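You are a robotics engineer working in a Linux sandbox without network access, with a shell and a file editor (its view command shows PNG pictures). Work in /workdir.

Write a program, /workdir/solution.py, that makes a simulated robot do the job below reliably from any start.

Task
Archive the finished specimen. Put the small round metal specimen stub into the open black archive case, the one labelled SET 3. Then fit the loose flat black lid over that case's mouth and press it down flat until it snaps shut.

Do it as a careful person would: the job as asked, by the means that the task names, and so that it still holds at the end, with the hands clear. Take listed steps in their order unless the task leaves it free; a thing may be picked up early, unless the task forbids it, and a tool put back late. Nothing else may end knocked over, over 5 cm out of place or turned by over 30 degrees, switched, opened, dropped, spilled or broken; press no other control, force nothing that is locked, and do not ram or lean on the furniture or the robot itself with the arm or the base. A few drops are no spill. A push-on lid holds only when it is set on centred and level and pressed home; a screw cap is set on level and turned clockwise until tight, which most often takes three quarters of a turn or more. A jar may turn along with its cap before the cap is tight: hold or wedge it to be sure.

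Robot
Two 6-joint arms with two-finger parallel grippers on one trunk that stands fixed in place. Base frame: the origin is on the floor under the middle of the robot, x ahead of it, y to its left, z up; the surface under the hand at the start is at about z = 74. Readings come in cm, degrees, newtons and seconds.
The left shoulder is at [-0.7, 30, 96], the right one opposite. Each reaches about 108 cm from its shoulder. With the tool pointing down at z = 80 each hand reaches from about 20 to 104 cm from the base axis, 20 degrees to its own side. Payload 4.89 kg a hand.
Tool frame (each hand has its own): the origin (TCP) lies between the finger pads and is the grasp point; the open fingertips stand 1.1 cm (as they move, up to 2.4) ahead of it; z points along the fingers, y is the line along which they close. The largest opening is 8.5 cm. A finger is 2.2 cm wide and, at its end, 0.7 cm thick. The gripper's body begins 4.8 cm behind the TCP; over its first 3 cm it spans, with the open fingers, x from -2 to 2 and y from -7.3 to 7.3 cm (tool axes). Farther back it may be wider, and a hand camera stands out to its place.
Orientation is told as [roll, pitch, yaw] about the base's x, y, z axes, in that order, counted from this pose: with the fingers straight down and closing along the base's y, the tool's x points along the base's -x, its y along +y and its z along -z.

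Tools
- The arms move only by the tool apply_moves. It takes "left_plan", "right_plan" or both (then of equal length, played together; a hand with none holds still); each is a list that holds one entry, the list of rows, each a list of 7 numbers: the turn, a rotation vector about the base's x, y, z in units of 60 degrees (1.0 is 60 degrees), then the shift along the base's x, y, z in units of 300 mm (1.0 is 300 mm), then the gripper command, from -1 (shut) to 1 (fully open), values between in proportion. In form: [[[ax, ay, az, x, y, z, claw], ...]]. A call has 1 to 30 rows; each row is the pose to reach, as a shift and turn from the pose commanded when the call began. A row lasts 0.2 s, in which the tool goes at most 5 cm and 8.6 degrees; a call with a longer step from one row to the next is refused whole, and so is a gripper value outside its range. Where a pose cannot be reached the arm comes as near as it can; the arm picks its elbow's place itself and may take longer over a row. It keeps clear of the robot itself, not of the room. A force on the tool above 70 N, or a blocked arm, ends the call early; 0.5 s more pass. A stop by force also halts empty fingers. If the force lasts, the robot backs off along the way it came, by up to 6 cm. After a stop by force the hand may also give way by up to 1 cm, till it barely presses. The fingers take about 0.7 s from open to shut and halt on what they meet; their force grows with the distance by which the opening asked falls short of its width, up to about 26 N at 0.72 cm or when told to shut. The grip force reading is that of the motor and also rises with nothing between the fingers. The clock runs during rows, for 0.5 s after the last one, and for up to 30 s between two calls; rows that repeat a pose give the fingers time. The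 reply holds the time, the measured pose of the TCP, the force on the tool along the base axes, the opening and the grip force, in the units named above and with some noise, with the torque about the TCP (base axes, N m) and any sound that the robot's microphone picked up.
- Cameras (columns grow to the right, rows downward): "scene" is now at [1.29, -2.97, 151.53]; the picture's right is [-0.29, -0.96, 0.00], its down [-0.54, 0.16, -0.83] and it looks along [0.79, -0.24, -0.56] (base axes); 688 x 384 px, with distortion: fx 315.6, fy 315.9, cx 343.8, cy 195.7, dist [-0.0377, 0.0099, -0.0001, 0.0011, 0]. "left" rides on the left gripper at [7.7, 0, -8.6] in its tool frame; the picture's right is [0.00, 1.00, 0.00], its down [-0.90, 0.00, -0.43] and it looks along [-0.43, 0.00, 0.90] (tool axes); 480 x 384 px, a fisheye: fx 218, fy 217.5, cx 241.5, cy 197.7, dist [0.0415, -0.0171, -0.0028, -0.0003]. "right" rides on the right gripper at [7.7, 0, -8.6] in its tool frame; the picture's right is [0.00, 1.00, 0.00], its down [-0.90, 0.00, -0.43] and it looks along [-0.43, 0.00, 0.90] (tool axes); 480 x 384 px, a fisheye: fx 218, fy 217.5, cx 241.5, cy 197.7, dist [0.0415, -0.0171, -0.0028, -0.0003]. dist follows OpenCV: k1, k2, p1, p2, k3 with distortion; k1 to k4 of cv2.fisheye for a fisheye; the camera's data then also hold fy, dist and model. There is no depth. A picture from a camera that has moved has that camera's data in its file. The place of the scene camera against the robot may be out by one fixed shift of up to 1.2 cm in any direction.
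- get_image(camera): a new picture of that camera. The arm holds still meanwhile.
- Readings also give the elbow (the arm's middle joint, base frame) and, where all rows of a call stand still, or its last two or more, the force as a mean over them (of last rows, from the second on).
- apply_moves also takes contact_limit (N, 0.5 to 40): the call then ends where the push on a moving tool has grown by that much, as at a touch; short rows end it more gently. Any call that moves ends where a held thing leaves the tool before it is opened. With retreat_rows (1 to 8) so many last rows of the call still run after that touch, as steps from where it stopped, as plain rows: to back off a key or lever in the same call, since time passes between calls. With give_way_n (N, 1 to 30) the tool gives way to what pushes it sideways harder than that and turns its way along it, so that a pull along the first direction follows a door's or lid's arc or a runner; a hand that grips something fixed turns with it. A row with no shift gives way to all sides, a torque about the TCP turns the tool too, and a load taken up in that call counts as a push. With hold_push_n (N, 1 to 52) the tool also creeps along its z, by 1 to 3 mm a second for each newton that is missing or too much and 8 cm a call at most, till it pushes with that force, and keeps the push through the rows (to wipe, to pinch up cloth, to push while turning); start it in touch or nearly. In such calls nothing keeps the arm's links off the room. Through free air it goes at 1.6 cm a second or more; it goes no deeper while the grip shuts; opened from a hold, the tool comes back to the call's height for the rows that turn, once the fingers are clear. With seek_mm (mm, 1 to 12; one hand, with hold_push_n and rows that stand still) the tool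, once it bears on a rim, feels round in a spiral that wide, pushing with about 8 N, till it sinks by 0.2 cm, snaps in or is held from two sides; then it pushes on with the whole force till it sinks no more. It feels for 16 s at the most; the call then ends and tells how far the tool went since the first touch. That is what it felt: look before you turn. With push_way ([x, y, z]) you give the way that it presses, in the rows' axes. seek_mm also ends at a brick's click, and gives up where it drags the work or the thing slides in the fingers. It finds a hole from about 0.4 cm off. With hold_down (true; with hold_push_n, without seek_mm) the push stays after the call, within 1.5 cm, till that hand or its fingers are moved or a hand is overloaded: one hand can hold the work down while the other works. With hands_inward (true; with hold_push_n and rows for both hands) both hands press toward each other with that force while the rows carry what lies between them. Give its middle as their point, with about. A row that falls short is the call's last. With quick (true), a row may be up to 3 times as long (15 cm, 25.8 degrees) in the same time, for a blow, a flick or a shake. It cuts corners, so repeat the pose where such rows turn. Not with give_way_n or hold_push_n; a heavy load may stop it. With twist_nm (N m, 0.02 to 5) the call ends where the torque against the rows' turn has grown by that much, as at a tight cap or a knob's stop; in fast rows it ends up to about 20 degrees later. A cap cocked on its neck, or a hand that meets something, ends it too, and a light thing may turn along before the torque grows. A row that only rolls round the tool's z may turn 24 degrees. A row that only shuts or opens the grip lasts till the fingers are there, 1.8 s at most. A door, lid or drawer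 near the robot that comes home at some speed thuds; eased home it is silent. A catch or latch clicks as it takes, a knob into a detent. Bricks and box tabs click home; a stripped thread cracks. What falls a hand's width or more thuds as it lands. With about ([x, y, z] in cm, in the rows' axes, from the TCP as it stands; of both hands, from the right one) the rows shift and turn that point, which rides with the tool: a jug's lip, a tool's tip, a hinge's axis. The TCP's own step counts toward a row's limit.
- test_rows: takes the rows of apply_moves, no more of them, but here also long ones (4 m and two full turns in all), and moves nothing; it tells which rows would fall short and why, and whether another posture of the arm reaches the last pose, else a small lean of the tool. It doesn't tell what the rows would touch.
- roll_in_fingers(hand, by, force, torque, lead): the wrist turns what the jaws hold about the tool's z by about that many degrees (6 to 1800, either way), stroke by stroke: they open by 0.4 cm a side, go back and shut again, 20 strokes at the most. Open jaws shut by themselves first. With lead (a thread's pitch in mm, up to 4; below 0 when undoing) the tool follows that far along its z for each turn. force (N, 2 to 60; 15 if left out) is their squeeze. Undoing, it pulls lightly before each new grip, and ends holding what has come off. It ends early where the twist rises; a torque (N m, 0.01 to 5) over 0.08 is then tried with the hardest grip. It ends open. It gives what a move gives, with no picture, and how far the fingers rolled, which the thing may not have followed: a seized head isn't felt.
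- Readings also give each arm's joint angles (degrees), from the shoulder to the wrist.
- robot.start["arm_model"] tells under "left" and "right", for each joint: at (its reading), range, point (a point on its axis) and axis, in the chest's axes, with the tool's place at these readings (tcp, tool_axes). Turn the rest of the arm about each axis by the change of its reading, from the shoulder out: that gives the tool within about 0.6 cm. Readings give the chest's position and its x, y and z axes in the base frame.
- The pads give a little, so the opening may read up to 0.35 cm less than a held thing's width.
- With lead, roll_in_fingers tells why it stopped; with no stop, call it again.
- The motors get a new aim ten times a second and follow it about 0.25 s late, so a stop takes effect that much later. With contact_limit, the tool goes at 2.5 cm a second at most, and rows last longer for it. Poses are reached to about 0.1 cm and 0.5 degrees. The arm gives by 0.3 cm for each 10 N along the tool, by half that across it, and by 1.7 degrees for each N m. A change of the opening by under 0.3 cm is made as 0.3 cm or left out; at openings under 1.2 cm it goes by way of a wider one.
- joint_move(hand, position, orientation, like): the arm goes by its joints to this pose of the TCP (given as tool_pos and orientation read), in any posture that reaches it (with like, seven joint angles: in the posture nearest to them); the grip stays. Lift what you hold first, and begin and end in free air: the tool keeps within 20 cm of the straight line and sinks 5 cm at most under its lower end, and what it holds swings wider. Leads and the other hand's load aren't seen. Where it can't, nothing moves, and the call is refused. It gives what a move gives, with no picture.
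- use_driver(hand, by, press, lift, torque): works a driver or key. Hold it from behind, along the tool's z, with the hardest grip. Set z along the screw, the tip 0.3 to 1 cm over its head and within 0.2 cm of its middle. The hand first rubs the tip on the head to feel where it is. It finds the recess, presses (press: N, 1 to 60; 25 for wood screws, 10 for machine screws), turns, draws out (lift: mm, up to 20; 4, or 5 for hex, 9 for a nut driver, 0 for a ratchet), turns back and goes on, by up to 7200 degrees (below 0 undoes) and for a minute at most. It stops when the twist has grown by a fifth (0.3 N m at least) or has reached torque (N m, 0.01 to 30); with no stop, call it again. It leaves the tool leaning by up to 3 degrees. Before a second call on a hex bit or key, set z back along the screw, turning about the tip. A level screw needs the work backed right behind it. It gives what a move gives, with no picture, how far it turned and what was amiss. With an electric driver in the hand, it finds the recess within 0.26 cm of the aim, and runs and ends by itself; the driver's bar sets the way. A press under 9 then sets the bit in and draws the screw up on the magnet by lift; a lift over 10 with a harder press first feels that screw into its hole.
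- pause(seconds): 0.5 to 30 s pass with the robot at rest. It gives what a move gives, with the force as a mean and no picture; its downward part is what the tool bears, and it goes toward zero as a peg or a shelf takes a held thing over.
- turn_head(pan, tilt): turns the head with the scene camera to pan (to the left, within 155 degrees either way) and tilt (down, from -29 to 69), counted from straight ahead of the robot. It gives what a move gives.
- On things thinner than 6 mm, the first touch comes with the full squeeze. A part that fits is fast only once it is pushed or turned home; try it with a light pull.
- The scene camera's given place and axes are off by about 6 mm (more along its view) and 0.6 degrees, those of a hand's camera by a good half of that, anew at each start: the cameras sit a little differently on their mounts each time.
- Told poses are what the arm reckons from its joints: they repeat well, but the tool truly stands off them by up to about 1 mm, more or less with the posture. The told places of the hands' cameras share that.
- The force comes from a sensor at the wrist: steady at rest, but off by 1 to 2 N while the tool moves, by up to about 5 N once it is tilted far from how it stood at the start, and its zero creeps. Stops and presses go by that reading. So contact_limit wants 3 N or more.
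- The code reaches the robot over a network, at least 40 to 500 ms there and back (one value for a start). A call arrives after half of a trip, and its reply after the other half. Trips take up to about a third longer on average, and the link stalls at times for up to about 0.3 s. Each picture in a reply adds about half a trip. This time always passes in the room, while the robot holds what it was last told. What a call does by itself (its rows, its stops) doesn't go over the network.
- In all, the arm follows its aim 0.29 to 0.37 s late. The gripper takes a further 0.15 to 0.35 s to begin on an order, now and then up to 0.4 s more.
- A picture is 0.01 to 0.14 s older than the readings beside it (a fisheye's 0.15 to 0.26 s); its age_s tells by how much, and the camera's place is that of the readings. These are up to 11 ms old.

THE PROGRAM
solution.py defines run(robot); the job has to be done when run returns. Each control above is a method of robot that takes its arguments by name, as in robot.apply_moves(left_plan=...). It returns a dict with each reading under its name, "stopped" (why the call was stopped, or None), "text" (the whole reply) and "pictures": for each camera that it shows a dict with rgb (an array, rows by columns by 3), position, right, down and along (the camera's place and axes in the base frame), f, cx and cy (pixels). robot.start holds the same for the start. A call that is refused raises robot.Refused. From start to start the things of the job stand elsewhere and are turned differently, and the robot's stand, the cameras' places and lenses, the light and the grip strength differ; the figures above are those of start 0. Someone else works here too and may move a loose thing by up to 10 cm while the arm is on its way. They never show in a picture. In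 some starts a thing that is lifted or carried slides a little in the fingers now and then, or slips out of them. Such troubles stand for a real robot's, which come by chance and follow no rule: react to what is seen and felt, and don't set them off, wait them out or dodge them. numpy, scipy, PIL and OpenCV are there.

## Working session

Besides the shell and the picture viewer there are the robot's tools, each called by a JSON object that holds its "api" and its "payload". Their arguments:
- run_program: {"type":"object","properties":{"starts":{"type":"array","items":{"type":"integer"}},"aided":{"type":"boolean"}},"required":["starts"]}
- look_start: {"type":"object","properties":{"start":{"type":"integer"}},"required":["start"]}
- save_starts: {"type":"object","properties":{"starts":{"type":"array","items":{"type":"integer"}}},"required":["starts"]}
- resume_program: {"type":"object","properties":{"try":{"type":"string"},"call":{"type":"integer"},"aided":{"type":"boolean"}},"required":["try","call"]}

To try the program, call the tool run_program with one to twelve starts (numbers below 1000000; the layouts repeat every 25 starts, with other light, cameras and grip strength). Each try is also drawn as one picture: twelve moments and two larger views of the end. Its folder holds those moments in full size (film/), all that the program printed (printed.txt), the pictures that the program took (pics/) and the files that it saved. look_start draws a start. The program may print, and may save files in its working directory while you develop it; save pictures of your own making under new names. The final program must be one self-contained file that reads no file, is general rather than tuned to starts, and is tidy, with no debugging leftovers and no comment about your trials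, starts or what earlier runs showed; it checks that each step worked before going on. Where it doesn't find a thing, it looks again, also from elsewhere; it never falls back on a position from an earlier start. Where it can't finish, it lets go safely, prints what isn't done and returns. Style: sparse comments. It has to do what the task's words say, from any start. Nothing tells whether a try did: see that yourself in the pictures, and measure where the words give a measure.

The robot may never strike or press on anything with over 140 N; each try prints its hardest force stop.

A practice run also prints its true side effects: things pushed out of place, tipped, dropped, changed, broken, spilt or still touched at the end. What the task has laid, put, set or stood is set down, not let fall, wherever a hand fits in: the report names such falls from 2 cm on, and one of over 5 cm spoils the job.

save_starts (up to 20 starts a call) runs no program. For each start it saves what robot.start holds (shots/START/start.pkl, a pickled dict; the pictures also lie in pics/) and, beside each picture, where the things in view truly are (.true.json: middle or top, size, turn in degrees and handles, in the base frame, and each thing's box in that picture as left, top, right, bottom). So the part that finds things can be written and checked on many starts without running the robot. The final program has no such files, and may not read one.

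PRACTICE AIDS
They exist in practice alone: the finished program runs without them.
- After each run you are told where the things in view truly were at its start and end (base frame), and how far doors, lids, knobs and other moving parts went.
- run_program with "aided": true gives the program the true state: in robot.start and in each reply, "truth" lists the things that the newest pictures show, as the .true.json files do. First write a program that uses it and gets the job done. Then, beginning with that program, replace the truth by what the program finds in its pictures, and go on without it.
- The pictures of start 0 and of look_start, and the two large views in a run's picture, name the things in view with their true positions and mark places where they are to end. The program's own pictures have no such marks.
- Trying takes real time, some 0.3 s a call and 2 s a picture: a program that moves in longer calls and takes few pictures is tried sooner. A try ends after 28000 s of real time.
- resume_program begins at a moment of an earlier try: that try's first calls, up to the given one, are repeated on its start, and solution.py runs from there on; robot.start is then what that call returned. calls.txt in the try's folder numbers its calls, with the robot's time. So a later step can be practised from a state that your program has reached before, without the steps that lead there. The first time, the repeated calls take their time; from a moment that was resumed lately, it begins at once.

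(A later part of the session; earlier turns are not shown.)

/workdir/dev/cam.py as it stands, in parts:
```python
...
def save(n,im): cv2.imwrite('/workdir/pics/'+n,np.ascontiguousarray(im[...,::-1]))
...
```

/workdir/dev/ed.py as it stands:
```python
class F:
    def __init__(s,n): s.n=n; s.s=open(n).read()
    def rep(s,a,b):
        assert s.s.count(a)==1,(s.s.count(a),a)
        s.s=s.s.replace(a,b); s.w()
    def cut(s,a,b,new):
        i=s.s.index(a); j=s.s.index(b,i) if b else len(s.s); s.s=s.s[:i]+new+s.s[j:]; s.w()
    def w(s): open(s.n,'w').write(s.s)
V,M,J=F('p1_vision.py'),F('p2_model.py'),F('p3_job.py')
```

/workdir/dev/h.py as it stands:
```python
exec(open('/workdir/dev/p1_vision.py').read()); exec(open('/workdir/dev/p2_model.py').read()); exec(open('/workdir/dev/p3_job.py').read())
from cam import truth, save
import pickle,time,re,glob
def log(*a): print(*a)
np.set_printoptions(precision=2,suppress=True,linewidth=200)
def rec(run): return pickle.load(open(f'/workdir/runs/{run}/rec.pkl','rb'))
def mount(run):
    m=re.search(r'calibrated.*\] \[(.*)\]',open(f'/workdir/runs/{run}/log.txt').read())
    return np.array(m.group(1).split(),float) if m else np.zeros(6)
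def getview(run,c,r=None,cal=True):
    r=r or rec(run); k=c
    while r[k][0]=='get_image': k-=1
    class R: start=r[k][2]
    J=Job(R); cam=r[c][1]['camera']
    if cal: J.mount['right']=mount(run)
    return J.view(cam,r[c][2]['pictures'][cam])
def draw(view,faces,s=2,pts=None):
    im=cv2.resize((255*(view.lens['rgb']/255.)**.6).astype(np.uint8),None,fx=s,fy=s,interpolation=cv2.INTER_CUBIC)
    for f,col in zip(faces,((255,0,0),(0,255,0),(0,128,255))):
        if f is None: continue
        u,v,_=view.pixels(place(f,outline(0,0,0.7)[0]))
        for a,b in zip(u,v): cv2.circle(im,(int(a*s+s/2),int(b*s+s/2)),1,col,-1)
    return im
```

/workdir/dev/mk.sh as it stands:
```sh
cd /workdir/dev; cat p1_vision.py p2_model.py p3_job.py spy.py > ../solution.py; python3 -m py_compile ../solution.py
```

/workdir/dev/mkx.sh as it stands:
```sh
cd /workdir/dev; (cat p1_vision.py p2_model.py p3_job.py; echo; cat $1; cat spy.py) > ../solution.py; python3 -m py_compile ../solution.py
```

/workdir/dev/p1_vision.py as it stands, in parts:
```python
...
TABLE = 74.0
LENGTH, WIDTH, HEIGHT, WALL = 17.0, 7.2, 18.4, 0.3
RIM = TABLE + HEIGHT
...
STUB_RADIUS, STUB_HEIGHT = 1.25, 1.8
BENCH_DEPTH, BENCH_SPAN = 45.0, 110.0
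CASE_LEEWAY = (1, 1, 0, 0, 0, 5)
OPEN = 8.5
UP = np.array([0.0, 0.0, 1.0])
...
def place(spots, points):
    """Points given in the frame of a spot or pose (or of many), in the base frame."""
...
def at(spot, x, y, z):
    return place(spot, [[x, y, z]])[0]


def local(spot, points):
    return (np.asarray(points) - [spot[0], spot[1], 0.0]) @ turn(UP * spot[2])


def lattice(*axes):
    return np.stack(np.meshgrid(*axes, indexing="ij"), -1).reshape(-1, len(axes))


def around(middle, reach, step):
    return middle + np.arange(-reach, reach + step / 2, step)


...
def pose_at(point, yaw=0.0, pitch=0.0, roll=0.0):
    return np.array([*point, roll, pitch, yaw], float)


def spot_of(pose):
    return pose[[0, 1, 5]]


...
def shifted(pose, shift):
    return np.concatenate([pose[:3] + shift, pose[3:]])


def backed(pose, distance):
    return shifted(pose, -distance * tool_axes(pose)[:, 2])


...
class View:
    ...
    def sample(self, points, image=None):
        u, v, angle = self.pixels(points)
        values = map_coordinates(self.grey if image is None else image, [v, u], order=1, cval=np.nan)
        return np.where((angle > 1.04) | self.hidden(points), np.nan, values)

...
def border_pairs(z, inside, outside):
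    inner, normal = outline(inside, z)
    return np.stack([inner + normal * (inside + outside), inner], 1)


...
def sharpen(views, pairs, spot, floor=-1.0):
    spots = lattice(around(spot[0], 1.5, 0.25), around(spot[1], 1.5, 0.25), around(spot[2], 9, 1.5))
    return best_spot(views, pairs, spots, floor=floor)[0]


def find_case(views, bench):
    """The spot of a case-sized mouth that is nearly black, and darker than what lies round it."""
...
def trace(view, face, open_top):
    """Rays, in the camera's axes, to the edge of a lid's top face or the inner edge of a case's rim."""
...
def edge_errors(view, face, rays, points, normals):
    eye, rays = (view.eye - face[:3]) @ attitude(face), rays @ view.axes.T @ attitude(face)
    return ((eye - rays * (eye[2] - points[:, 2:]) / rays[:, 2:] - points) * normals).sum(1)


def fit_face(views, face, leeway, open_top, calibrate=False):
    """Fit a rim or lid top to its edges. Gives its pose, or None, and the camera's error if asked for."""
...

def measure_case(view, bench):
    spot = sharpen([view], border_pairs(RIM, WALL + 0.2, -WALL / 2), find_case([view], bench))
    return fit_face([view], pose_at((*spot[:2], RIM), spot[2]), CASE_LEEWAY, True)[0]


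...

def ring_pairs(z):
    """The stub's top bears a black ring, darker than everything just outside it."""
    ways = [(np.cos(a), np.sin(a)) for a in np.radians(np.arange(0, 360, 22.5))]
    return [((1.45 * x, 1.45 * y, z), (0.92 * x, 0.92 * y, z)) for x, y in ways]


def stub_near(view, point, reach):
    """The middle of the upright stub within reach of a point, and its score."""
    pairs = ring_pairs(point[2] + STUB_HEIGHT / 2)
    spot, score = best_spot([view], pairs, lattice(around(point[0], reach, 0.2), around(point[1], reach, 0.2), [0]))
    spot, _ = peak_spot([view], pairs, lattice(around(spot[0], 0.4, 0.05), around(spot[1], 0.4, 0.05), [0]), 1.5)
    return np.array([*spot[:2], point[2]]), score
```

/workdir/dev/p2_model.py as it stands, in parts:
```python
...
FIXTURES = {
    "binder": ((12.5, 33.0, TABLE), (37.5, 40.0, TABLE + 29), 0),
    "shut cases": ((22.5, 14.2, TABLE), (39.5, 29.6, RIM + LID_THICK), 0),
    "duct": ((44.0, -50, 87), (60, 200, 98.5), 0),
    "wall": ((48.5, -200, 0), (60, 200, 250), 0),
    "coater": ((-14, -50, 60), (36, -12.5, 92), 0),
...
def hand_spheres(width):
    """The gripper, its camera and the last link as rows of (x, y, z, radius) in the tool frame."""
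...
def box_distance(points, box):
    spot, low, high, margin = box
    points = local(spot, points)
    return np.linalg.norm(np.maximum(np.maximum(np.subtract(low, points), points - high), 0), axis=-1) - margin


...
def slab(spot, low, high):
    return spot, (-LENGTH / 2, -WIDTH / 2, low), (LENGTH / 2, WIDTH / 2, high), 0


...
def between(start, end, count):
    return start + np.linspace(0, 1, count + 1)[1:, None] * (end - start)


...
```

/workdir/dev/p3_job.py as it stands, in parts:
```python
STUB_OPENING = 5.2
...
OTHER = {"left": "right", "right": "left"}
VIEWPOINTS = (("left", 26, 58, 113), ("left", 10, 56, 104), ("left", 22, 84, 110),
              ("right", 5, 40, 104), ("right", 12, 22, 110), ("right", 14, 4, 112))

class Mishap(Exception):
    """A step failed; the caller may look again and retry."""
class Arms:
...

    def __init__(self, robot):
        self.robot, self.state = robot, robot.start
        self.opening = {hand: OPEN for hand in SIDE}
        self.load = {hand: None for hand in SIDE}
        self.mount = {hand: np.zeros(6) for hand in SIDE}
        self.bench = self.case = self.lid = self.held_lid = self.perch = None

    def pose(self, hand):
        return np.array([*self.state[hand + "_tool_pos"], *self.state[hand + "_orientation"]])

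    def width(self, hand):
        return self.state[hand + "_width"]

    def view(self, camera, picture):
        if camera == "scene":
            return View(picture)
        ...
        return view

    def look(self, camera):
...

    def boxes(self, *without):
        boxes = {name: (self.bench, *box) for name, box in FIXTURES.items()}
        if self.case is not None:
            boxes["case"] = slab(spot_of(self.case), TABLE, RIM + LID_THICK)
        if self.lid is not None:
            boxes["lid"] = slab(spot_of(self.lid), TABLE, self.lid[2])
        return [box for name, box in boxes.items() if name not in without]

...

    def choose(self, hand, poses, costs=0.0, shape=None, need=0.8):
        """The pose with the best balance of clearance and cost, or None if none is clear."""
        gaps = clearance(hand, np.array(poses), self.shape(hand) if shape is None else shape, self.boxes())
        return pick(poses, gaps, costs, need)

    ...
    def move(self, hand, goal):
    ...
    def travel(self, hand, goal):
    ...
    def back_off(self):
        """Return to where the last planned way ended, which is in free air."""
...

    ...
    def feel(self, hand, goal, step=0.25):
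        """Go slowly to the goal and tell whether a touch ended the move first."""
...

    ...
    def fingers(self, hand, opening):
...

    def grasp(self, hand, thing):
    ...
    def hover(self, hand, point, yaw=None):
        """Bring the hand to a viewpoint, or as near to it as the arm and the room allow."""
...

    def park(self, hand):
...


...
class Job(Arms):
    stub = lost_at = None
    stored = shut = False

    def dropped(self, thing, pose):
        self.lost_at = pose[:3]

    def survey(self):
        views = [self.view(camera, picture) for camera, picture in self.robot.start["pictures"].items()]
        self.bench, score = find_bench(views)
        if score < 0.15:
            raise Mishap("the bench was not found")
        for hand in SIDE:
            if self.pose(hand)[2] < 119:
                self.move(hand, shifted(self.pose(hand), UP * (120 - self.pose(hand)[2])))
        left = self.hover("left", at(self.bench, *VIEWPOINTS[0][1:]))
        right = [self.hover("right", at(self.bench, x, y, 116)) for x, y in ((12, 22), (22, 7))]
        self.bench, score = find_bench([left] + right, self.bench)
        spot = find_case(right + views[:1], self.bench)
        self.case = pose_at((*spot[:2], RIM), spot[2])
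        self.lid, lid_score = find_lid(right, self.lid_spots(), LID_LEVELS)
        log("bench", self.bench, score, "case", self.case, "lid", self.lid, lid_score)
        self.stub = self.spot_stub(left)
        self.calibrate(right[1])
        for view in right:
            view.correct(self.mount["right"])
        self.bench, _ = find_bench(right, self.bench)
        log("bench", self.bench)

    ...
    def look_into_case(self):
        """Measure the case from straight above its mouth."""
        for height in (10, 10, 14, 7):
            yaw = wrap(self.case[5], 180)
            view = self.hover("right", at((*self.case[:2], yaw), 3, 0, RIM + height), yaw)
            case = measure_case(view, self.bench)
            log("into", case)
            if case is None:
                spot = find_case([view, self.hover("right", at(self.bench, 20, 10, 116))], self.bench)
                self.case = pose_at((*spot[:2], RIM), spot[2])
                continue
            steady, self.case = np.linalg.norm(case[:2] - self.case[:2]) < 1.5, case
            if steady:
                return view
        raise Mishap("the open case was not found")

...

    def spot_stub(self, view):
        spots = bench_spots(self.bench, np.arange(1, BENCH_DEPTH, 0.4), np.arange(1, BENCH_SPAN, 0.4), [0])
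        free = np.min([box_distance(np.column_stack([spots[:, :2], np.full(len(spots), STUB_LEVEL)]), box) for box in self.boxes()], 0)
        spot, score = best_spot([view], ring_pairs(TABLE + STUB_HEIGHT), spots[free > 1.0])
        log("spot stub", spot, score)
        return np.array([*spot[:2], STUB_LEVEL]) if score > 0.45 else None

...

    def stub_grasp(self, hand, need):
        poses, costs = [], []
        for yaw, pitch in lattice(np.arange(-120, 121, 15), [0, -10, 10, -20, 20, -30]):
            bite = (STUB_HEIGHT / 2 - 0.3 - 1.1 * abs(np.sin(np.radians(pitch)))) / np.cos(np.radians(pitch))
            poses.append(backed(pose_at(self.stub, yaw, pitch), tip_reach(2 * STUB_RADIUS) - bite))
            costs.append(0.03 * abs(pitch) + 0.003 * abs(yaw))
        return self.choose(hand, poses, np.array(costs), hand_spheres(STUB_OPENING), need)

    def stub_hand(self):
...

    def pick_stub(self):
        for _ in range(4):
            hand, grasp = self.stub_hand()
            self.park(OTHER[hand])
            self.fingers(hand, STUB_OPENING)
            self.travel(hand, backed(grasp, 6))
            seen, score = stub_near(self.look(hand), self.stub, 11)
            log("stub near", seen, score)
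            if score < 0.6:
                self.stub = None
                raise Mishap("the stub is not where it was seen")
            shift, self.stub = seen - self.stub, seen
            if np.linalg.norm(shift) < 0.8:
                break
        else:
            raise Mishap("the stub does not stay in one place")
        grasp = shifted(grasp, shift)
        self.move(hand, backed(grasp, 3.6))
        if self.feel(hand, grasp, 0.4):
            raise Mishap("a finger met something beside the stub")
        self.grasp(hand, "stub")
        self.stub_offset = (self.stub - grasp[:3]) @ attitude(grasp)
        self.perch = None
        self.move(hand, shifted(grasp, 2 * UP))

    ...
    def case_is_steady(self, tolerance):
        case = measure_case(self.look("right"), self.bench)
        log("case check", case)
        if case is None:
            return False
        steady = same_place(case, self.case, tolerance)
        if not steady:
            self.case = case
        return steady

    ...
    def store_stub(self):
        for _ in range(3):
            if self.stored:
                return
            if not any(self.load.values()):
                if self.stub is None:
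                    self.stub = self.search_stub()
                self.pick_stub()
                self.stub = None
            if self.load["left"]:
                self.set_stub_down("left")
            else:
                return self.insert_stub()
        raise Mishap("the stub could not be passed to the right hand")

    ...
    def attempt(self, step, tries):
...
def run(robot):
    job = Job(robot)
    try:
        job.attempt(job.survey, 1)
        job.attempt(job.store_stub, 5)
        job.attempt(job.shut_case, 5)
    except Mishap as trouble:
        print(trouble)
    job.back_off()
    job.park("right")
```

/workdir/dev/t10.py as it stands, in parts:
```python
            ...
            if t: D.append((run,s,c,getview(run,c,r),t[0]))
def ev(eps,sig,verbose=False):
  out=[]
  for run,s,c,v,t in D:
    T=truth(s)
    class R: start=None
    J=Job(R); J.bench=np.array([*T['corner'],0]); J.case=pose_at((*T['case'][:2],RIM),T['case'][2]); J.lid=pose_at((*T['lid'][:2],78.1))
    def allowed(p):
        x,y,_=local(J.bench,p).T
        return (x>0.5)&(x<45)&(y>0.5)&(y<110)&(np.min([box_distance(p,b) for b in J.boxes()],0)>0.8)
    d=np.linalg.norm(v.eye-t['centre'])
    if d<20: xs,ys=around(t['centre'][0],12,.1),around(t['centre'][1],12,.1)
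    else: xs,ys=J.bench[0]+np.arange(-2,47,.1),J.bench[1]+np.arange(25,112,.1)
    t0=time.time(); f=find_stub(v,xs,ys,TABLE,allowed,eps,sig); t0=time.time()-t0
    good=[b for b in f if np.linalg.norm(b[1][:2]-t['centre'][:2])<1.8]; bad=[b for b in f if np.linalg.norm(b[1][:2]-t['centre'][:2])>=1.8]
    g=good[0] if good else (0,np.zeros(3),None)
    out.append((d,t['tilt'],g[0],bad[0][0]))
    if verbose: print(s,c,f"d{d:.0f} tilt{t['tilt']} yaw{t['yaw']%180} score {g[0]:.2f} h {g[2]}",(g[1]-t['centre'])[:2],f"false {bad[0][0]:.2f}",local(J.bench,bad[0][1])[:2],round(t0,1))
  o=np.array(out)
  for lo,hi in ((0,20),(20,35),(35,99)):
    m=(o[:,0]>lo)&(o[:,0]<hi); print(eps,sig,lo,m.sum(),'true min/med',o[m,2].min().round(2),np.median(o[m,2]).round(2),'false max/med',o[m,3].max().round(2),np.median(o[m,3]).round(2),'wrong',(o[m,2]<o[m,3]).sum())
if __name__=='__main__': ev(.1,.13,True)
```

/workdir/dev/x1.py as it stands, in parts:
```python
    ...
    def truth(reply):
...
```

```bash
cd /workdir/dev && cat > stubdet.py <<'EOF'
def find_stub(view, xs, ys, level, allowed, eps=0.1, sig=0.13, K=3, rad=1.25, wid=0.3, z=1.3):
    step = xs[1] - xs[0]
    points = lattice(xs, ys, [level + z])
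    plan = view.sample(points, np.log(view.grey + 0.06 * view.bright)).reshape(len(xs), -1)
    dx, dy = np.gradient(cv2.GaussianBlur(plan, (0, 0), sig / step), step)
    edges = np.nan_to_num((dx + 1j * dy) ** 2) / np.nan_to_num(dx ** 2 + dy ** 2 + eps ** 2, nan=1)
    ring = np.add.outer(around(0, 2.0, step), 1j * around(0, 2.0, step))
    weights = np.exp(-((np.abs(ring) - rad) / wid) ** 2)
    kernel = weights / weights.sum() * np.exp(2j * np.angle(ring))
    scores = cv2.filter2D(edges.real, -1, kernel.real) + cv2.filter2D(edges.imag, -1, kernel.imag)
    rough = np.where(allowed(points).reshape(scores.shape) & (scores == cv2.dilate(scores, np.ones((25, 25)))), scores, 0).ravel()
    out=[]
    for i in np.argsort(-rough)[:K]:
        m = np.abs(points[:,:2]-points[i,:2]).max(1)<1.6
        m &= np.linalg.norm(points[:,:2]-points[i,:2],axis=1)<1.5
        q = (edges.ravel()[m]**2).mean()
        out.append((rough[i], points[i], (np.degrees(np.angle(q))/4%90//1, round(abs(q),2))))
    return out
EOF
sed -i 's/def ev(eps,sig,verbose=False):/def ev(eps,sig,verbose=False,**kw):/; s/allowed,eps,sig);/allowed,eps,sig,**kw);/; s/out.append((d,t\[.tilt.\],g\[0\],bad\[0\]\[0\]))/out.append((d,t["tilt"],g[0],bad[0][0],*(g[1]-t["centre"])[:2]-(np.array([.05,.05]) if s==9 else np.array([-.4,-.05]))))/; s/print(eps,sig,lo,/print(eps,sig,kw,lo,np.abs(o[m,4:]).max(0).round(2),/; s/if verbose:/if verbose and t["tilt"]==92:/; s/ev(.1,.13,True)/[ev(e,s,wid=w) for e,s,w in ((.1,.13,.3),(.1,.22,.3),(.1,.22,.45),(.05,.22,.3),(.2,.22,.3),(.1,.3,.3))]; ev(.1,.2,True)/' t10.py; python3 t10.py 2>&1 | cut -c1-130
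```

```text
0.1 0.13 {'wid': 0.3} 0 [0.45 0.55] 18 true min/med 0.42 0.83 false max/med 0.33 0.25 wrong 0
0.1 0.13 {'wid': 0.3} 20 [0.35 0.15] 17 true min/med 0.45 0.64 false max/med 0.4 0.29 wrong 0
0.1 0.13 {'wid': 0.3} 35 [1.05 1.25] 20 true min/med 0.43 0.74 false max/med 0.36 0.31 wrong 0
0.1 0.22 {'wid': 0.3} 0 [0.6  0.55] 18 true min/med 0.37 0.91 false max/med 0.31 0.28 wrong 0
0.1 0.22 {'wid': 0.3} 20 [0.35 0.25] 17 true min/med 0.41 0.63 false max/med 0.43 0.32 wrong 0
0.1 0.22 {'wid': 0.3} 35 [1.05 1.25] 20 true min/med 0.36 0.76 false max/med 0.36 0.32 wrong 0
0.1 0.22 {'wid': 0.45} 0 [0.4  0.35] 18 true min/med 0.33 0.84 false max/med 0.29 0.26 wrong 0
0.1 0.22 {'wid': 0.45} 20 [0.3  0.15] 17 true min/med 0.36 0.59 false max/med 0.4 0.28 wrong 0
0.1 0.22 {'wid': 0.45} 35 [1.05 1.25] 20 true min/med 0.31 0.7 false max/med 0.33 0.28 wrong 0
0.05 0.22 {'wid': 0.3} 0 [0.6  0.55] 18 true min/med 0.41 0.92 false max/med 0.51 0.34 wrong 0
0.05 0.22 {'wid': 0.3} 20 [0.4  0.15] 17 true min/med 0.48 0.73 false max/med 0.59 0.36 wrong 0
0.05 0.22 {'wid': 0.3} 35 [1.05 1.35] 20 true min/med 0.41 0.84 false max/med 0.41 0.37 wrong 0
0.2 0.22 {'wid': 0.3} 0 [0.5  0.55] 18 true min/med 0.27 0.88 false max/med 0.26 0.23 wrong 0
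0.2 0.22 {'wid': 0.3} 20 [0.35 0.25] 17 true min/med 0.28 0.52 false max/med 0.35 0.26 wrong 0
0.2 0.22 {'wid': 0.3} 35 [0.95 1.15] 20 true min/med 0.26 0.66 false max/med 0.3 0.27 wrong 0
0.1 0.3 {'wid': 0.3} 0 [0.65 0.55] 18 true min/med 0.32 0.93 false max/med 0.31 0.29 wrong 0
0.1 0.3 {'wid': 0.3} 20 [0.4  0.25] 17 true min/med 0.37 0.64 false max/med 0.45 0.33 wrong 0
0.1 0.3 {'wid': 0.3} 35 [79.75 31.65] 20 true min/med 0.0 0.78 false max/med 0.35 0.32 wrong 1
9 56 d47 tilt92 yaw0.0 score 0.53 h (np.float32(76.0), np.float32(0.29)) [0.6 0.2] false 0.31 [23.4 77.3] 0.5
9 58 d29 tilt92 yaw0.0 score 0.61 h (np.float32(74.0), np.float32(0.21)) [0.4 0.1] false 0.44 [ 9.  26.9] 0.6
9 61 d18 tilt92 yaw0.0 score 0.59 h (np.float32(76.0), np.float32(0.29)) [0.5 0.1] false 0.21 [12.6 69.8] 0.1
9 86 d58 tilt92 yaw138.0 score 0.55 h (np.float32(40.0), np.float32(0.12)) [ 1.1 -1.2] false 0.31 [23.1 77.5] 0.5
9 88 d29 tilt92 yaw138.0 score 0.50 h (np.float32(49.0), np.float32(0.27)) [-0.1 -0.2] false 0.30 [  6.2 109.5] 0.5
9 91 d18 tilt92 yaw138.0 score 0.55 h (np.float32(52.0), np.float32(0.28)) [0.4 0.4] false 0.17 [ 1.9 93.5] 0.1
12 106 d47 tilt92 yaw146.0 score 0.57 h (np.float32(65.0), np.float32(0.15)) [-0.2 -0.1] false 0.31 [25.2 52.9] 0.5
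12 108 d29 tilt92 yaw146.0 score 0.70 h (np.float32(61.0), np.float32(0.15)) [-0.4 -0.1] false 0.32 [ 4.1 75.4] 0.5
12 111 d18 tilt92 yaw146.0 score 0.56 h (np.float32(68.0), np.float32(0.14)) [-0.2 -0.3] false 0.29 [ 6.5 51.8] 0.1
12 121 d47 tilt92 yaw34.0 score 0.61 h (np.float32(33.0), np.float32(0.18)) [-0.2  0. ] false 0.34 [22.8 77.4] 0.5
12 123 d29 tilt92 yaw34.0 score 0.62 h (np.float32(36.0), np.float32(0.28)) [-0.3 -0.1] false 0.32 [44.4 70.1] 0.6
12 126 d18 tilt92 yaw34.0 score 0.45 h (np.float32(37.0), np.float32(0.22)) [-0.9 -0.6] false 0.26 [17.2 76.3] 0.1
12 151 d46 tilt92 yaw126.0 score 0.64 h (np.float32(43.0), np.float32(0.1)) [-0.1  0. ] false 0.36 [42.3 37.1] 0.5
12 153 d29 tilt92 yaw126.0 score 0.60 h (np.float32(34.0), np.float32(0.23)) [-0.1 -0.1] false 0.40 [11.4 27.5] 0.4
0.1 0.2 {} 0 [0.5  0.55] 18 true min/med 0.38 0.9 false max/med 0.32 0.28 wrong 0
0.1 0.2 {} 20 [0.35 0.25] 17 true min/med 0.42 0.63 false max/med 0.44 0.31 wrong 0
0.1 0.2 {} 35 [1.05 1.25] 20 true min/med 0.38 0.76 false max/med 0.36 0.32 wrong 0
```

```bash
cd /workdir/dev && python3 - <<'EOF'
s=open('stubdet.py').read()
a=s.index("    weights = np.exp"); b=s.index("    rough =")
s=s[:a]+'''    sectors = []
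    for way in np.exp(2j * np.pi * np.arange(NS) / NS):
        weights = np.exp(-((np.abs(ring) - rad) / wid) ** 2 - (np.angle(ring / way) * NS / 4) ** 2)
        kernel = weights / weights.sum() * np.exp(2j * np.angle(ring))
        sectors.append(cv2.filter2D(edges.real, -1, kernel.real) + cv2.filter2D(edges.imag, -1, kernel.imag))
    scores = np.mean(sectors, 0) - lam * np.std(sectors, 0)
'''+s[b:]
s=s.replace("z=1.3)","z=1.3, NS=6, lam=0.5)")
open('stubdet.py','w').write(s)
s=open('t10.py').read()
s=s[:s.index("if __name__")]+'''if __name__=='__main__':
  for e,sg,kw in eval(sys.argv[1]): ev(e,sg,**kw)
'''
s=s.replace("np.median(o[m,2]).round(2),","np.median(o[m,2]).round(2),o[m][o[m,2].argmin(),1],")
open('t10.py','w').write(s)
EOF
python3 t10.py "[(.1,.13,dict(lam=.5)),(.1,.13,dict(lam=1)),(.1,.13,dict(lam=1,NS=4)),(.07,.15,dict(lam=1,NS=4,wid=.25)),(.15,.1,dict(lam=1,NS=4,wid=.25)),(.1,.13,dict(lam=.7,NS=4,rad=1.35)),(.1,.13,dict(lam=.7,NS=4,z=1.0))]" 2>&1 | cut -c1-150
```

```text
0.1 0.13 {'lam': 0.5} 0 [0.5  0.65] 18 true min/med 0.37 0.81 180.0 false max/med 0.27 0.15 wrong 0
0.1 0.13 {'lam': 0.5} 20 [0.35 0.15] 17 true min/med 0.4 0.58 180.0 false max/med 0.32 0.17 wrong 0
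0.1 0.13 {'lam': 0.5} 35 [60.75 58.85] 20 true min/med 0.0 0.71 92.0 false max/med 0.43 0.21 wrong 1
0.1 0.13 {'lam': 1} 0 [0.5  0.65] 18 true min/med 0.3 0.79 180.0 false max/med 0.22 0.08 wrong 0
0.1 0.13 {'lam': 1} 20 [0.45 0.25] 17 true min/med 0.34 0.55 92.0 false max/med 0.28 0.08 wrong 0
0.1 0.13 {'lam': 1} 35 [0.65 0.55] 20 true min/med 0.21 0.68 92.0 false max/med 0.35 0.14 wrong 1
0.1 0.13 {'lam': 1, 'NS': 4} 0 [0.55 0.65] 18 true min/med 0.37 0.8 180.0 false max/med 0.28 0.12 wrong 0
0.1 0.13 {'lam': 1, 'NS': 4} 20 [0.4  0.25] 17 true min/med 0.36 0.57 180.0 false max/med 0.32 0.12 wrong 0
0.1 0.13 {'lam': 1, 'NS': 4} 35 [60.75 58.85] 20 true min/med 0.0 0.69 92.0 false max/med 0.38 0.26 wrong 1
0.07 0.15 {'lam': 1, 'NS': 4, 'wid': 0.25} 0 [0.6  0.65] 18 true min/med 0.4 0.88 180.0 false max/med 0.4 0.17 wrong 0
0.07 0.15 {'lam': 1, 'NS': 4, 'wid': 0.25} 20 [0.5  0.25] 17 true min/med 0.41 0.62 180.0 false max/med 0.4 0.17 wrong 0
0.07 0.15 {'lam': 1, 'NS': 4, 'wid': 0.25} 35 [0.65 0.55] 20 true min/med 0.3 0.76 92.0 false max/med 0.42 0.27 wrong 1
0.15 0.1 {'lam': 1, 'NS': 4, 'wid': 0.25} 0 [0.5  0.55] 18 true min/med 0.31 0.74 92.0 false max/med 0.16 0.09 wrong 0
0.15 0.1 {'lam': 1, 'NS': 4, 'wid': 0.25} 20 [0.45 0.35] 17 true min/med 0.35 0.52 180.0 false max/med 0.25 0.13 wrong 0
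0.15 0.1 {'lam': 1, 'NS': 4, 'wid': 0.25} 35 [0.65 0.45] 20 true min/med 0.23 0.66 92.0 false max/med 0.32 0.22 wrong 1
0.1 0.13 {'lam': 0.7, 'NS': 4, 'rad': 1.35} 0 [0.55 0.55] 18 true min/med 0.37 0.72 92.0 false max/med 0.29 0.14 wrong 0
0.1 0.13 {'lam': 0.7, 'NS': 4, 'rad': 1.35} 20 [0.25 0.55] 17 true min/med 0.39 0.63 180.0 false max/med 0.29 0.16 wrong 0
0.1 0.13 {'lam': 0.7, 'NS': 4, 'rad': 1.35} 35 [1.15 0.75] 20 true min/med 0.34 0.66 180.0 false max/med 0.36 0.28 wrong 0
0.1 0.13 {'lam': 0.7, 'NS': 4, 'z': 1.0} 0 [0.65 0.65] 18 true min/med 0.38 0.83 180.0 false max/med 0.28 0.14 wrong 0
0.1 0.13 {'lam': 0.7, 'NS': 4, 'z': 1.0} 20 [0.55 0.25] 17 true min/med 0.39 0.58 180.0 false max/med 0.33 0.16 wrong 0
0.1 0.13 {'lam': 0.7, 'NS': 4, 'z': 1.0} 35 [1.15 1.25] 20 true min/med 0.34 0.71 180.0 false max/med 0.34 0.26 wrong 0
```

```bash
cd /workdir/dev && cat > t11.py <<'EOF'
exec(open('h.py').read())
ims=[]
for run,c,s in (('019_start0',42,0),('019_start0',46,0),('018_start5',54,5)):
    view=getview(run,c); T=truth(s); bench=np.array([*T['corner'],0]); tc=pose_at((*T['case'][:2],RIM),T['case'][2])
    s0=find_case([view],bench); s1=sharpen([view], border_pairs(RIM, WALL + 0.2, -WALL / 2), s0)
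    g=pose_at((*s1[:2],RIM),s1[2])
    tr=trace(view,tc,True); print(T['case'],s0,s1,fit_face([view],g,CASE_LEEWAY,True)[0],fit_face([view],tc,CASE_LEEWAY,True)[0],np.abs(tr[2]).sum(0),tr[3],edge_errors(view,tc,*tr[:3]))
    ims.append(draw(view,[g,tc])[200:700,100:860])
save('o.png',np.hstack(ims[:2]))
EOF
python3 t11.py
```

```text
[ 75.  -17.4   0. ] [ 75. -19.   0.] [ 75.  -17.5   0. ] [ 74.9  -17.42  92.4    0.     0.     0.03] [ 74.9  -17.42  92.4    0.     0.     0.03] [ 4. 13.  0.] 17 [ 0.    0.    0.02  0.04  0.04  0.04  0.02  0.02  0.02  0.01  0.01  0.01  0.    0.08 -0.09 -0.09 -0.12]
[ 75.  -17.4   0. ] [ 75. -19.   0.] [ 75.  -17.5   0. ] [ 74.9  -17.43  92.4   -0.     0.     0.  ] [ 74.9  -17.43  92.4    0.     0.     0.  ] [ 4. 13.  0.] 17 [ 0.01  0.01  0.02  0.04  0.04  0.04  0.04  0.04  0.02  0.03  0.02  0.01  0.02  0.11 -0.1  -0.09 -0.11]
[ 82.4 -24.1  -6. ] [ 83.  -23.   -7.5] [ 82.5  -24.25  -6.  ] [ 82.37 -24.1   92.4   -0.    -0.    -6.2 ] [ 82.37 -24.1   92.4   -0.    -0.    -6.2 ] [ 5. 13.  0.] 18 [ 0.01  0.01  0.01  0.02  0.02  0.01 -0.   -0.01 -0.02 -0.02 -0.03 -0.04 -0.03  0.04 -0.01 -0.03 -0.05 -0.04]
```

```bash
cd /workdir/dev && cat > /tmp/e.py <<'EOF'
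from ed import *
V.cut('def ring_pairs(z):',None,'''def round_things(view, surface):
    """Stub-sized closed outlines on the top of a box, of any shade, as rows of (x, y, z, score)."""
    spot, low, high, _ = surface
    xs, ys = (np.arange(low[k] - 2, high[k] + 2, 0.1) for k in (0, 1))
    points = place(spot, lattice(xs, ys, [high[2] + 1.3])).reshape(len(xs), len(ys), 3)
    plan = view.sample(points, np.log(view.grey + 0.06 * view.bright))
    dx, dy = np.gradient(cv2.GaussianBlur(plan, (0, 0), 1.3), 0.1)
    # Squaring the gradient makes light-to-dark and dark-to-light edges count alike.
    edges = np.nan_to_num((dx + 1j * dy) ** 2) / (np.nan_to_num(dx ** 2 + dy ** 2) + 0.01)
    ring, sectors = np.add.outer(around(0, 2, 0.1), 1j * around(0, 2, 0.1)), []
    for way in np.exp(1j * np.radians(np.arange(0, 360, 60))):
        weights = np.exp(-((np.abs(ring) - STUB_RADIUS) / 0.3) ** 2 - (1.5 * np.angle(ring / way)) ** 2)
        kernel = weights / weights.sum() * np.exp(2j * np.angle(ring))
        sectors.append(cv2.filter2D(edges.real, -1, kernel.real) + cv2.filter2D(edges.imag, -1, kernel.imag))
    scores = np.mean(sectors, 0) - 0.6 * np.std(sectors, 0)
    peaks = (scores == cv2.dilate(scores, np.ones((25, 25)))) & (scores > 0.15)
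    found = []
    for i, j in np.argwhere(peaks[20:-20, 20:-20]) + 20:
        patch = np.s_[i - 9:i + 10, j - 9:j + 10]
        weights = np.maximum(scores[patch] - 0.4 * scores[i, j], 0)
        found.append((*np.tensordot(weights / weights.sum(), points[patch], 2)[:2], high[2] + STUB_HEIGHT / 2, scores[i, j]))
    return found
''')
V.rep('''def measure_case(view, bench):
    spot = sharpen([view], border_pairs(RIM, WALL + 0.2, -WALL / 2), find_case([view], bench))
    return fit_face([view], pose_at((*spot[:2], RIM), spot[2]), CASE_LEEWAY, True)[0]
''','''def measure_case(view, bench, expected):
    """The pose of the open case's rim, where it is expected or else anywhere on the bench, or None."""
    for search in (lambda: spot_of(expected), lambda: find_case([view], bench)):
        spot = sharpen([view], border_pairs(RIM, WALL + 0.2, -WALL / 2), search())
        case, _ = fit_face([view], pose_at((*spot[:2], RIM), spot[2]), CASE_LEEWAY, True)
        if case is not None:
            return case
    return None
''')
J.s=J.s.replace('measure_case(view, self.bench)','measure_case(view, self.bench, self.case)').replace('measure_case(self.look("right"), self.bench)','measure_case(self.look("right"), self.bench, self.case)'); J.w()
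J.cut('    def spot_stub(self, view):','    def stub_grasp(','''    def spot_stub(self, view, near=None):
        """The likeliest stub in the view, lying any way up, and its score."""
        boxes = self.boxes()
        surfaces = [(self.bench, (0, 0, 0), (BENCH_DEPTH, BENCH_SPAN, TABLE), 0), (self.bench, *FIXTURES["shut cases"])]
        surfaces += [] if self.lid is None else [slab(spot_of(self.lid), TABLE, self.lid[2])]
        best = None, 0.0
        for *point, score in (thing for surface in surfaces for thing in round_things(view, surface)):
            point = np.array(point)
            sight = between(point + 0.4 * UP, view.eye, 40)
            if (score > best[1] and min(box_distance(sight, box).min() for box in boxes) > 0.3
                    and (near is None or np.linalg.norm(point - near) < 12)
                    and sum(np.linalg.norm(point - other) < 1.5 for other in self.letdowns) < 2):
                best = point, score
        log("spot stub", *best)
        return best

    def search_stub(self):
        """Look round from where the stub was last known; None if there is no sign of it."""
        viewpoints = [(hand, at(self.bench, *point)) for hand, *point in VIEWPOINTS]
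        if self.lost_at is not None:
            hand = "left" if local(self.bench, self.lost_at)[1] > 44 else "right"
            viewpoints.append((hand, np.array([*self.lost_at[:2], TABLE + 26])))
            viewpoints.sort(key=lambda item: np.linalg.norm((item[1] - self.lost_at)[:2]))
        best = None, 0.2
        for hand, point in viewpoints:
            self.park(OTHER[hand])
            self.fingers(hand, OPEN)
            best = max(best, self.spot_stub(self.hover(hand, point)), key=lambda item: item[1])
            if best[1] > 0.45:
                break
        return best[0]

''')
J.rep('''        self.stub = self.spot_stub(left)
''','''        stub, score = self.spot_stub(left)
        self.stub = stub if score > 0.45 else None
''')
J.rep('''            seen, score = stub_near(self.look(hand), self.stub, 11)
            log("stub near", seen, score)
            if score < 0.6:
                self.stub = None
''','''            seen, score = self.spot_stub(self.look(hand), self.stub)
            if score < 0.25:
                self.letdowns.append(self.stub)
                self.stub, self.lost_at = None, self.stub
''')
J.rep('''        self.move(hand, backed(grasp, 3.6))
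        if self.feel(hand, grasp, 0.4):
            raise Mishap("a finger met something beside the stub")
        self.grasp(hand, "stub")
''','''        self.move(hand, backed(grasp, 3.6))
        self.letdowns.append(self.stub)
        if self.feel(hand, grasp, 0.4):
            raise Mishap("a finger met something beside the stub")
        self.grasp(hand, "stub")
        self.letdowns, self.stub_in_doubt = [], False
''')
J.rep('''    stub = lost_at = None
    stored = shut = False

    def dropped(self, thing, pose):
        self.lost_at = pose[:3]
''','''    def __init__(self, robot):
        super().__init__(robot)
        self.stub = self.lost_at = None
        self.letdowns = []
        self.stored = self.stub_in_doubt = self.shut = False

    def dropped(self, thing, pose):
        self.lost_at = backed(pose, -2)[:3]
        log("LOST", thing, local(self.bench, self.lost_at))
        if thing == "stub":
            x, y, z = local(spot_of(self.case), self.lost_at)
            outside = max(abs(x) - LENGTH / 2, abs(y) - WIDTH / 2)
            self.stub, self.stored, self.stub_in_doubt = None, outside < 0 and z < RIM, outside < 8 and z > RIM
''')
J.rep('''                if self.stub is None:
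                    self.stub = self.search_stub()
''','''                if self.stub is None:
                    self.stub = self.search_stub()
                if self.stub is None and self.stub_in_doubt:
                    print("The stub slipped out over the case and lies nowhere round it: taken to be inside.")
                    self.stored = True
                    return
                if self.stub is None:
                    raise Mishap("the stub was not found")
''')
J.rep('''    def boxes(self, *without):''','''    def boxes(self, *without, above=TABLE):''')
J.rep('''if name not in without]''','''if name not in without and box[2][2] > above + 0.3]''')
J.rep('''    def choose(self, hand, poses, costs=0.0, shape=None, need=0.8):''','''    def choose(self, hand, poses, costs=0.0, shape=None, need=0.8, above=TABLE):''')
J.rep('''if shape is None else shape, self.boxes())''','''if shape is None else shape, self.boxes(above=above))''')
J.rep('''hand_spheres(STUB_OPENING), need)''','''hand_spheres(STUB_OPENING), need, self.stub[2] - STUB_HEIGHT / 2)''')
J.rep('''job.attempt(job.store_stub, 5)''','''job.attempt(job.store_stub, 12)''')
J.rep('''job.attempt(job.shut_case, 5)''','''job.attempt(job.shut_case, 8)''')
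J.rep('''("right", 14, 4, 112))''','''("right", 14, 4, 112), ("right", 30, 8, 112))''')
EOF
python3 -c "exec(open('/tmp/e.py').read())" && bash mk.sh && cat > t12.py <<'EOF'
exec(open('h.py').read())
def log(*a): pass
import sys
res=[]
for run,s in (('020_start9',9),('020_start12',12),('019_start5',5),('019_start0',0),('019_start2',2)):
    r=rec(run); T=truth(s)
    class R: start=None
    J=Job(R); J.bench=np.array([*T['corner'],0]); J.case=pose_at((*T['case'][:2],RIM),T['case'][2]); J.lid=pose_at((*T['lid'][:2],78.1))
    for c,(n,kw,g) in enumerate(r):
        if n=='get_image':
            t=[t for t in g.get('truth',[]) if t['name']=='specimen stub']
            v=getview(run,c,r); t0=time.time(); p,sc=J.spot_stub(v); t0=time.time()-t0
            if t:
                t=t[0]; J.letdowns=[p,p]; p2,s2=J.spot_stub(v); J.letdowns=[]
                res.append((np.linalg.norm(v.eye-t['centre']),t['tilt'],sc,s2,*((p-t['centre'])[:2]-([.05,.05] if s==9 else [-.4,-.05]))))
            elif p is not None: print(run,c,local(J.bench,p),round(sc,2),end=' | ')
o=np.array(res); print()
for lo,hi in ((0,20),(20,35),(35,99)):
  for tl in (0,92,180):
    m=(o[:,0]>lo)&(o[:,0]<hi)&(abs(o[:,1]-tl)<5); print(lo,tl,m.sum(),'true',o[m,2].min().round(2),'false',o[m,3].max().round(2),'err',o[m,4:].min(0),o[m,4:].max(0))
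print(t0)
EOF
python3 t12.py
```

```text
019_start5 3 [18.72 44.58 74.9 ] 0.84 | 019_start5 5 [24.25 31.74 74.9 ] 0.25 | 019_start5 7 [43.3   7.42 74.9 ] 0.26 | 019_start5 9 [43.81 51.95 74.9 ] 0.3 | 019_start5 12 [ 0.01  9.51 74.9 ] 0.39 | 019_start5 16 [ 0.3  15.29 74.9 ] 0.37 | 019_start5 18 [43.21  8.31 74.9 ] 0.2 | 019_start5 22 [18.75 44.73 74.9 ] 0.71 | 019_start5 36 [ 6.58 41.51 74.9 ] 0.8 | 019_start5 46 [ 8.34 41.74 74.9 ] 0.4 | 019_start5 51 [ 7.3  40.26 74.9 ] 0.26 | 019_start5 56 [ 8.36 41.75 74.9 ] 0.31 | 019_start5 58 [ 3.02 22.   79.  ] 0.27 | 019_start5 61 [23.26  9.68 74.9 ] 0.22 | 019_start5 70 [ 8.27 41.71 74.9 ] 0.33 | 019_start5 72 [15.6  21.91 79.  ] 0.25 | 019_start5 82 [ 8.34 41.69 74.9 ] 0.39 | 019_start5 86 [ 7.35 40.27 74.9 ] 0.3 | 019_start0 2 [40.6  47.95 74.9 ] 0.9 | 019_start0 4 [25.25 32.05 74.9 ] 0.26 | 019_start0 6 [-0.09 52.58 74.9 ] 0.29 | 019_start0 8 [24.14 19.23 93.9 ] 0.21 | 019_start0 10 [ 0.29 13.32 74.9 ] 0.22 | 019_start0 13 [ 0.41 10.64 74.9 ] 0.36 | 019_start0 15 [18.19  1.69 74.9 ] 0.17 | 019_start0 19 [40.79 47.94 74.9 ] 0.82 | 019_start0 33 [ 6.48 41.7  74.9 ] 0.79 | 019_start0 40 [40.98  1.06 74.9 ] 0.19 | 019_start0 42 [ 4.39 18.74 79.  ] 0.22 | 019_start0 44 [-0.1   6.01 74.9 ] 0.23 | 019_start0 46 [ 0.4  13.25 74.9 ] 0.16 | 019_start0 48 [43.2   1.08 74.9 ] 0.24 | 019_start0 50 [43.54  6.5  74.9 ] 0.19 | 019_start0 52 [ 0.05  8.48 74.9 ] 0.2 | 019_start0 54 [43.26  3.1  74.9 ] 0.19 | 019_start0 56 [43.21  1.04 74.9 ] 0.23 | 019_start0 58 [43.08  0.83 74.9 ] 0.16 | 019_start2 2 [41.63 64.83 74.9 ] 0.89 | 019_start2 4 [42.08 66.18 74.9 ] 0.68 | 019_start2 6 [17.9  15.87 74.9 ] 0.29 | 019_start2 8 [19.39 22.79 74.9 ] 0.41 | 019_start2 10 [19.33 25.62 74.9 ] 0.32 | 019_start2 13 [19.24 22.53 74.9 ] 0.31 | 019_start2 15 [19.3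  23.12 74.9 ] 0.43 | 019_start2 19 [42.   64.84 74.9 ] 0.8 | 019_start2 28 [25.41 55.33 74.9 ] 0.79 | 019_start2 31 [25.87 55.39 74.9 ] 0.83 | 019_start2 46 [ 6.19 42.05 74.9 ] 0.81 | 019_start2 53 [42.94  6.6  74.9 ] 0.24 | 019_start2 55 [ 9.77  6.6  74.9 ] 0.24 | 019_start2 62 [37.33 19.75 93.9 ] 0.16 | 019_start2 70 [ 1.18  0.88 74.9 ] 0.2 | 019_start2 77 [ 1.97 22.33 79.  ] 0.16 | 019_start2 83 [ 1.26  0.94 74.9 ] 0.2 | 
0 0 10 true 0.79 false 0.26 err [ 0.02 -0.17] [0.37 0.12]
0 92 4 true 0.37 false 0.18 err [-0.19 -0.52] [0.22 0.22]
0 180 4 true 0.35 false 0.26 err [-0.08 -0.13] [0.37 0.02]
20 0 7 true 0.82 false 0.37 err [ 0.   -0.15] [0.19 0.14]
20 92 5 true 0.39 false 0.29 err [-0.04 -0.19] [0.26 0.17]
20 180 5 true 0.39 false 0.19 err [-0.11 -0.12] [0.2  0.04]
35 0 22 true 0.19 false 0.39 err [-31.77 -61.11] [14.18  0.42]
35 92 5 true 0.41 false 0.38 err [ 0.13 -1.3 ] [1.13 0.12]
35 180 5 true 0.38 false 0.35 err [-19.38 -38.44] [0.15 0.1 ]
0.4555940628051758
```

```bash
cd /workdir/dev && cat > x1.py <<'EOF'

def run(robot):
    job = Job(robot); job.survey(); rng = np.random.default_rng(int(job.pose('left')[0]*1000+job.case[0]*100))
    def shot(hand):
        t = [t for t in robot.get_image(camera=hand)['truth'] if t['name']=='specimen stub']
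        t = t[0] if t else None
        log('TRUE', hand, t and (np.round(local(job.bench,np.array(t['centre'])),1), t['tilt']))
        if t: job.stub = np.array([*t['centre'][:2], min((74.9,79.0,93.9),key=lambda z:abs(z-t['centre'][2]))])
        return t
    for k in range(9):
        try:
            job.back_off()
            hand, grasp = job.stub_hand(); job.park(OTHER[hand]); was = job.stub
            job.fingers(hand, STUB_OPENING); job.travel(hand, backed(grasp, 6)); shot(hand)
            grasp = shifted(grasp, job.stub - was)
            job.move(hand, backed(grasp, 3.6)); job.feel(hand, grasp, 0.4); job.grasp(hand, 'stub'); job.perch=None
            job.move(hand, shifted(grasp, 2*UP))
            for _ in range(50):
                if hand=='left': p = at(job.bench, rng.uniform(8,20), rng.uniform(42,50), 77+rng.choice([2,5]))
                else: p = at(job.bench, rng.uniform(7,18), rng.uniform(12,42), 77+rng.choice([4,6,12]))
                p = job.choose(hand, [pose_at(p, rng.uniform(-30,30), rng.choice([0,-10,-20,-30]))], need=1.5)
                if p is not None: break
            job.travel(hand, p)
            s = job.pose(hand); job.fingers(hand, OPEN); job.perch=None
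            log('DROP', local(job.bench,s[:3]), s[4])
        except Mishap as m:
            log('MISHAP', m)
            if 'no hand' in str(m): break
            job.fingers(hand, OPEN); job.perch=None
        job.move(hand, shifted(job.pose(hand), 4*UP)); s = job.pose(hand)
        job.hover(hand, np.array([*s[:2], 100])); t = shot(hand)
        job.hover(hand, at(job.bench, *((10,56,104) if hand=='left' else (12,22,110)))); t = shot(hand) or t
        if t is None or t['centre'][2] < 70: break
    job.hover(hand, job.stub+[0,0,12]); shot(hand)
EOF
bash mkx.sh x1.py
```

```text
(no output)
```

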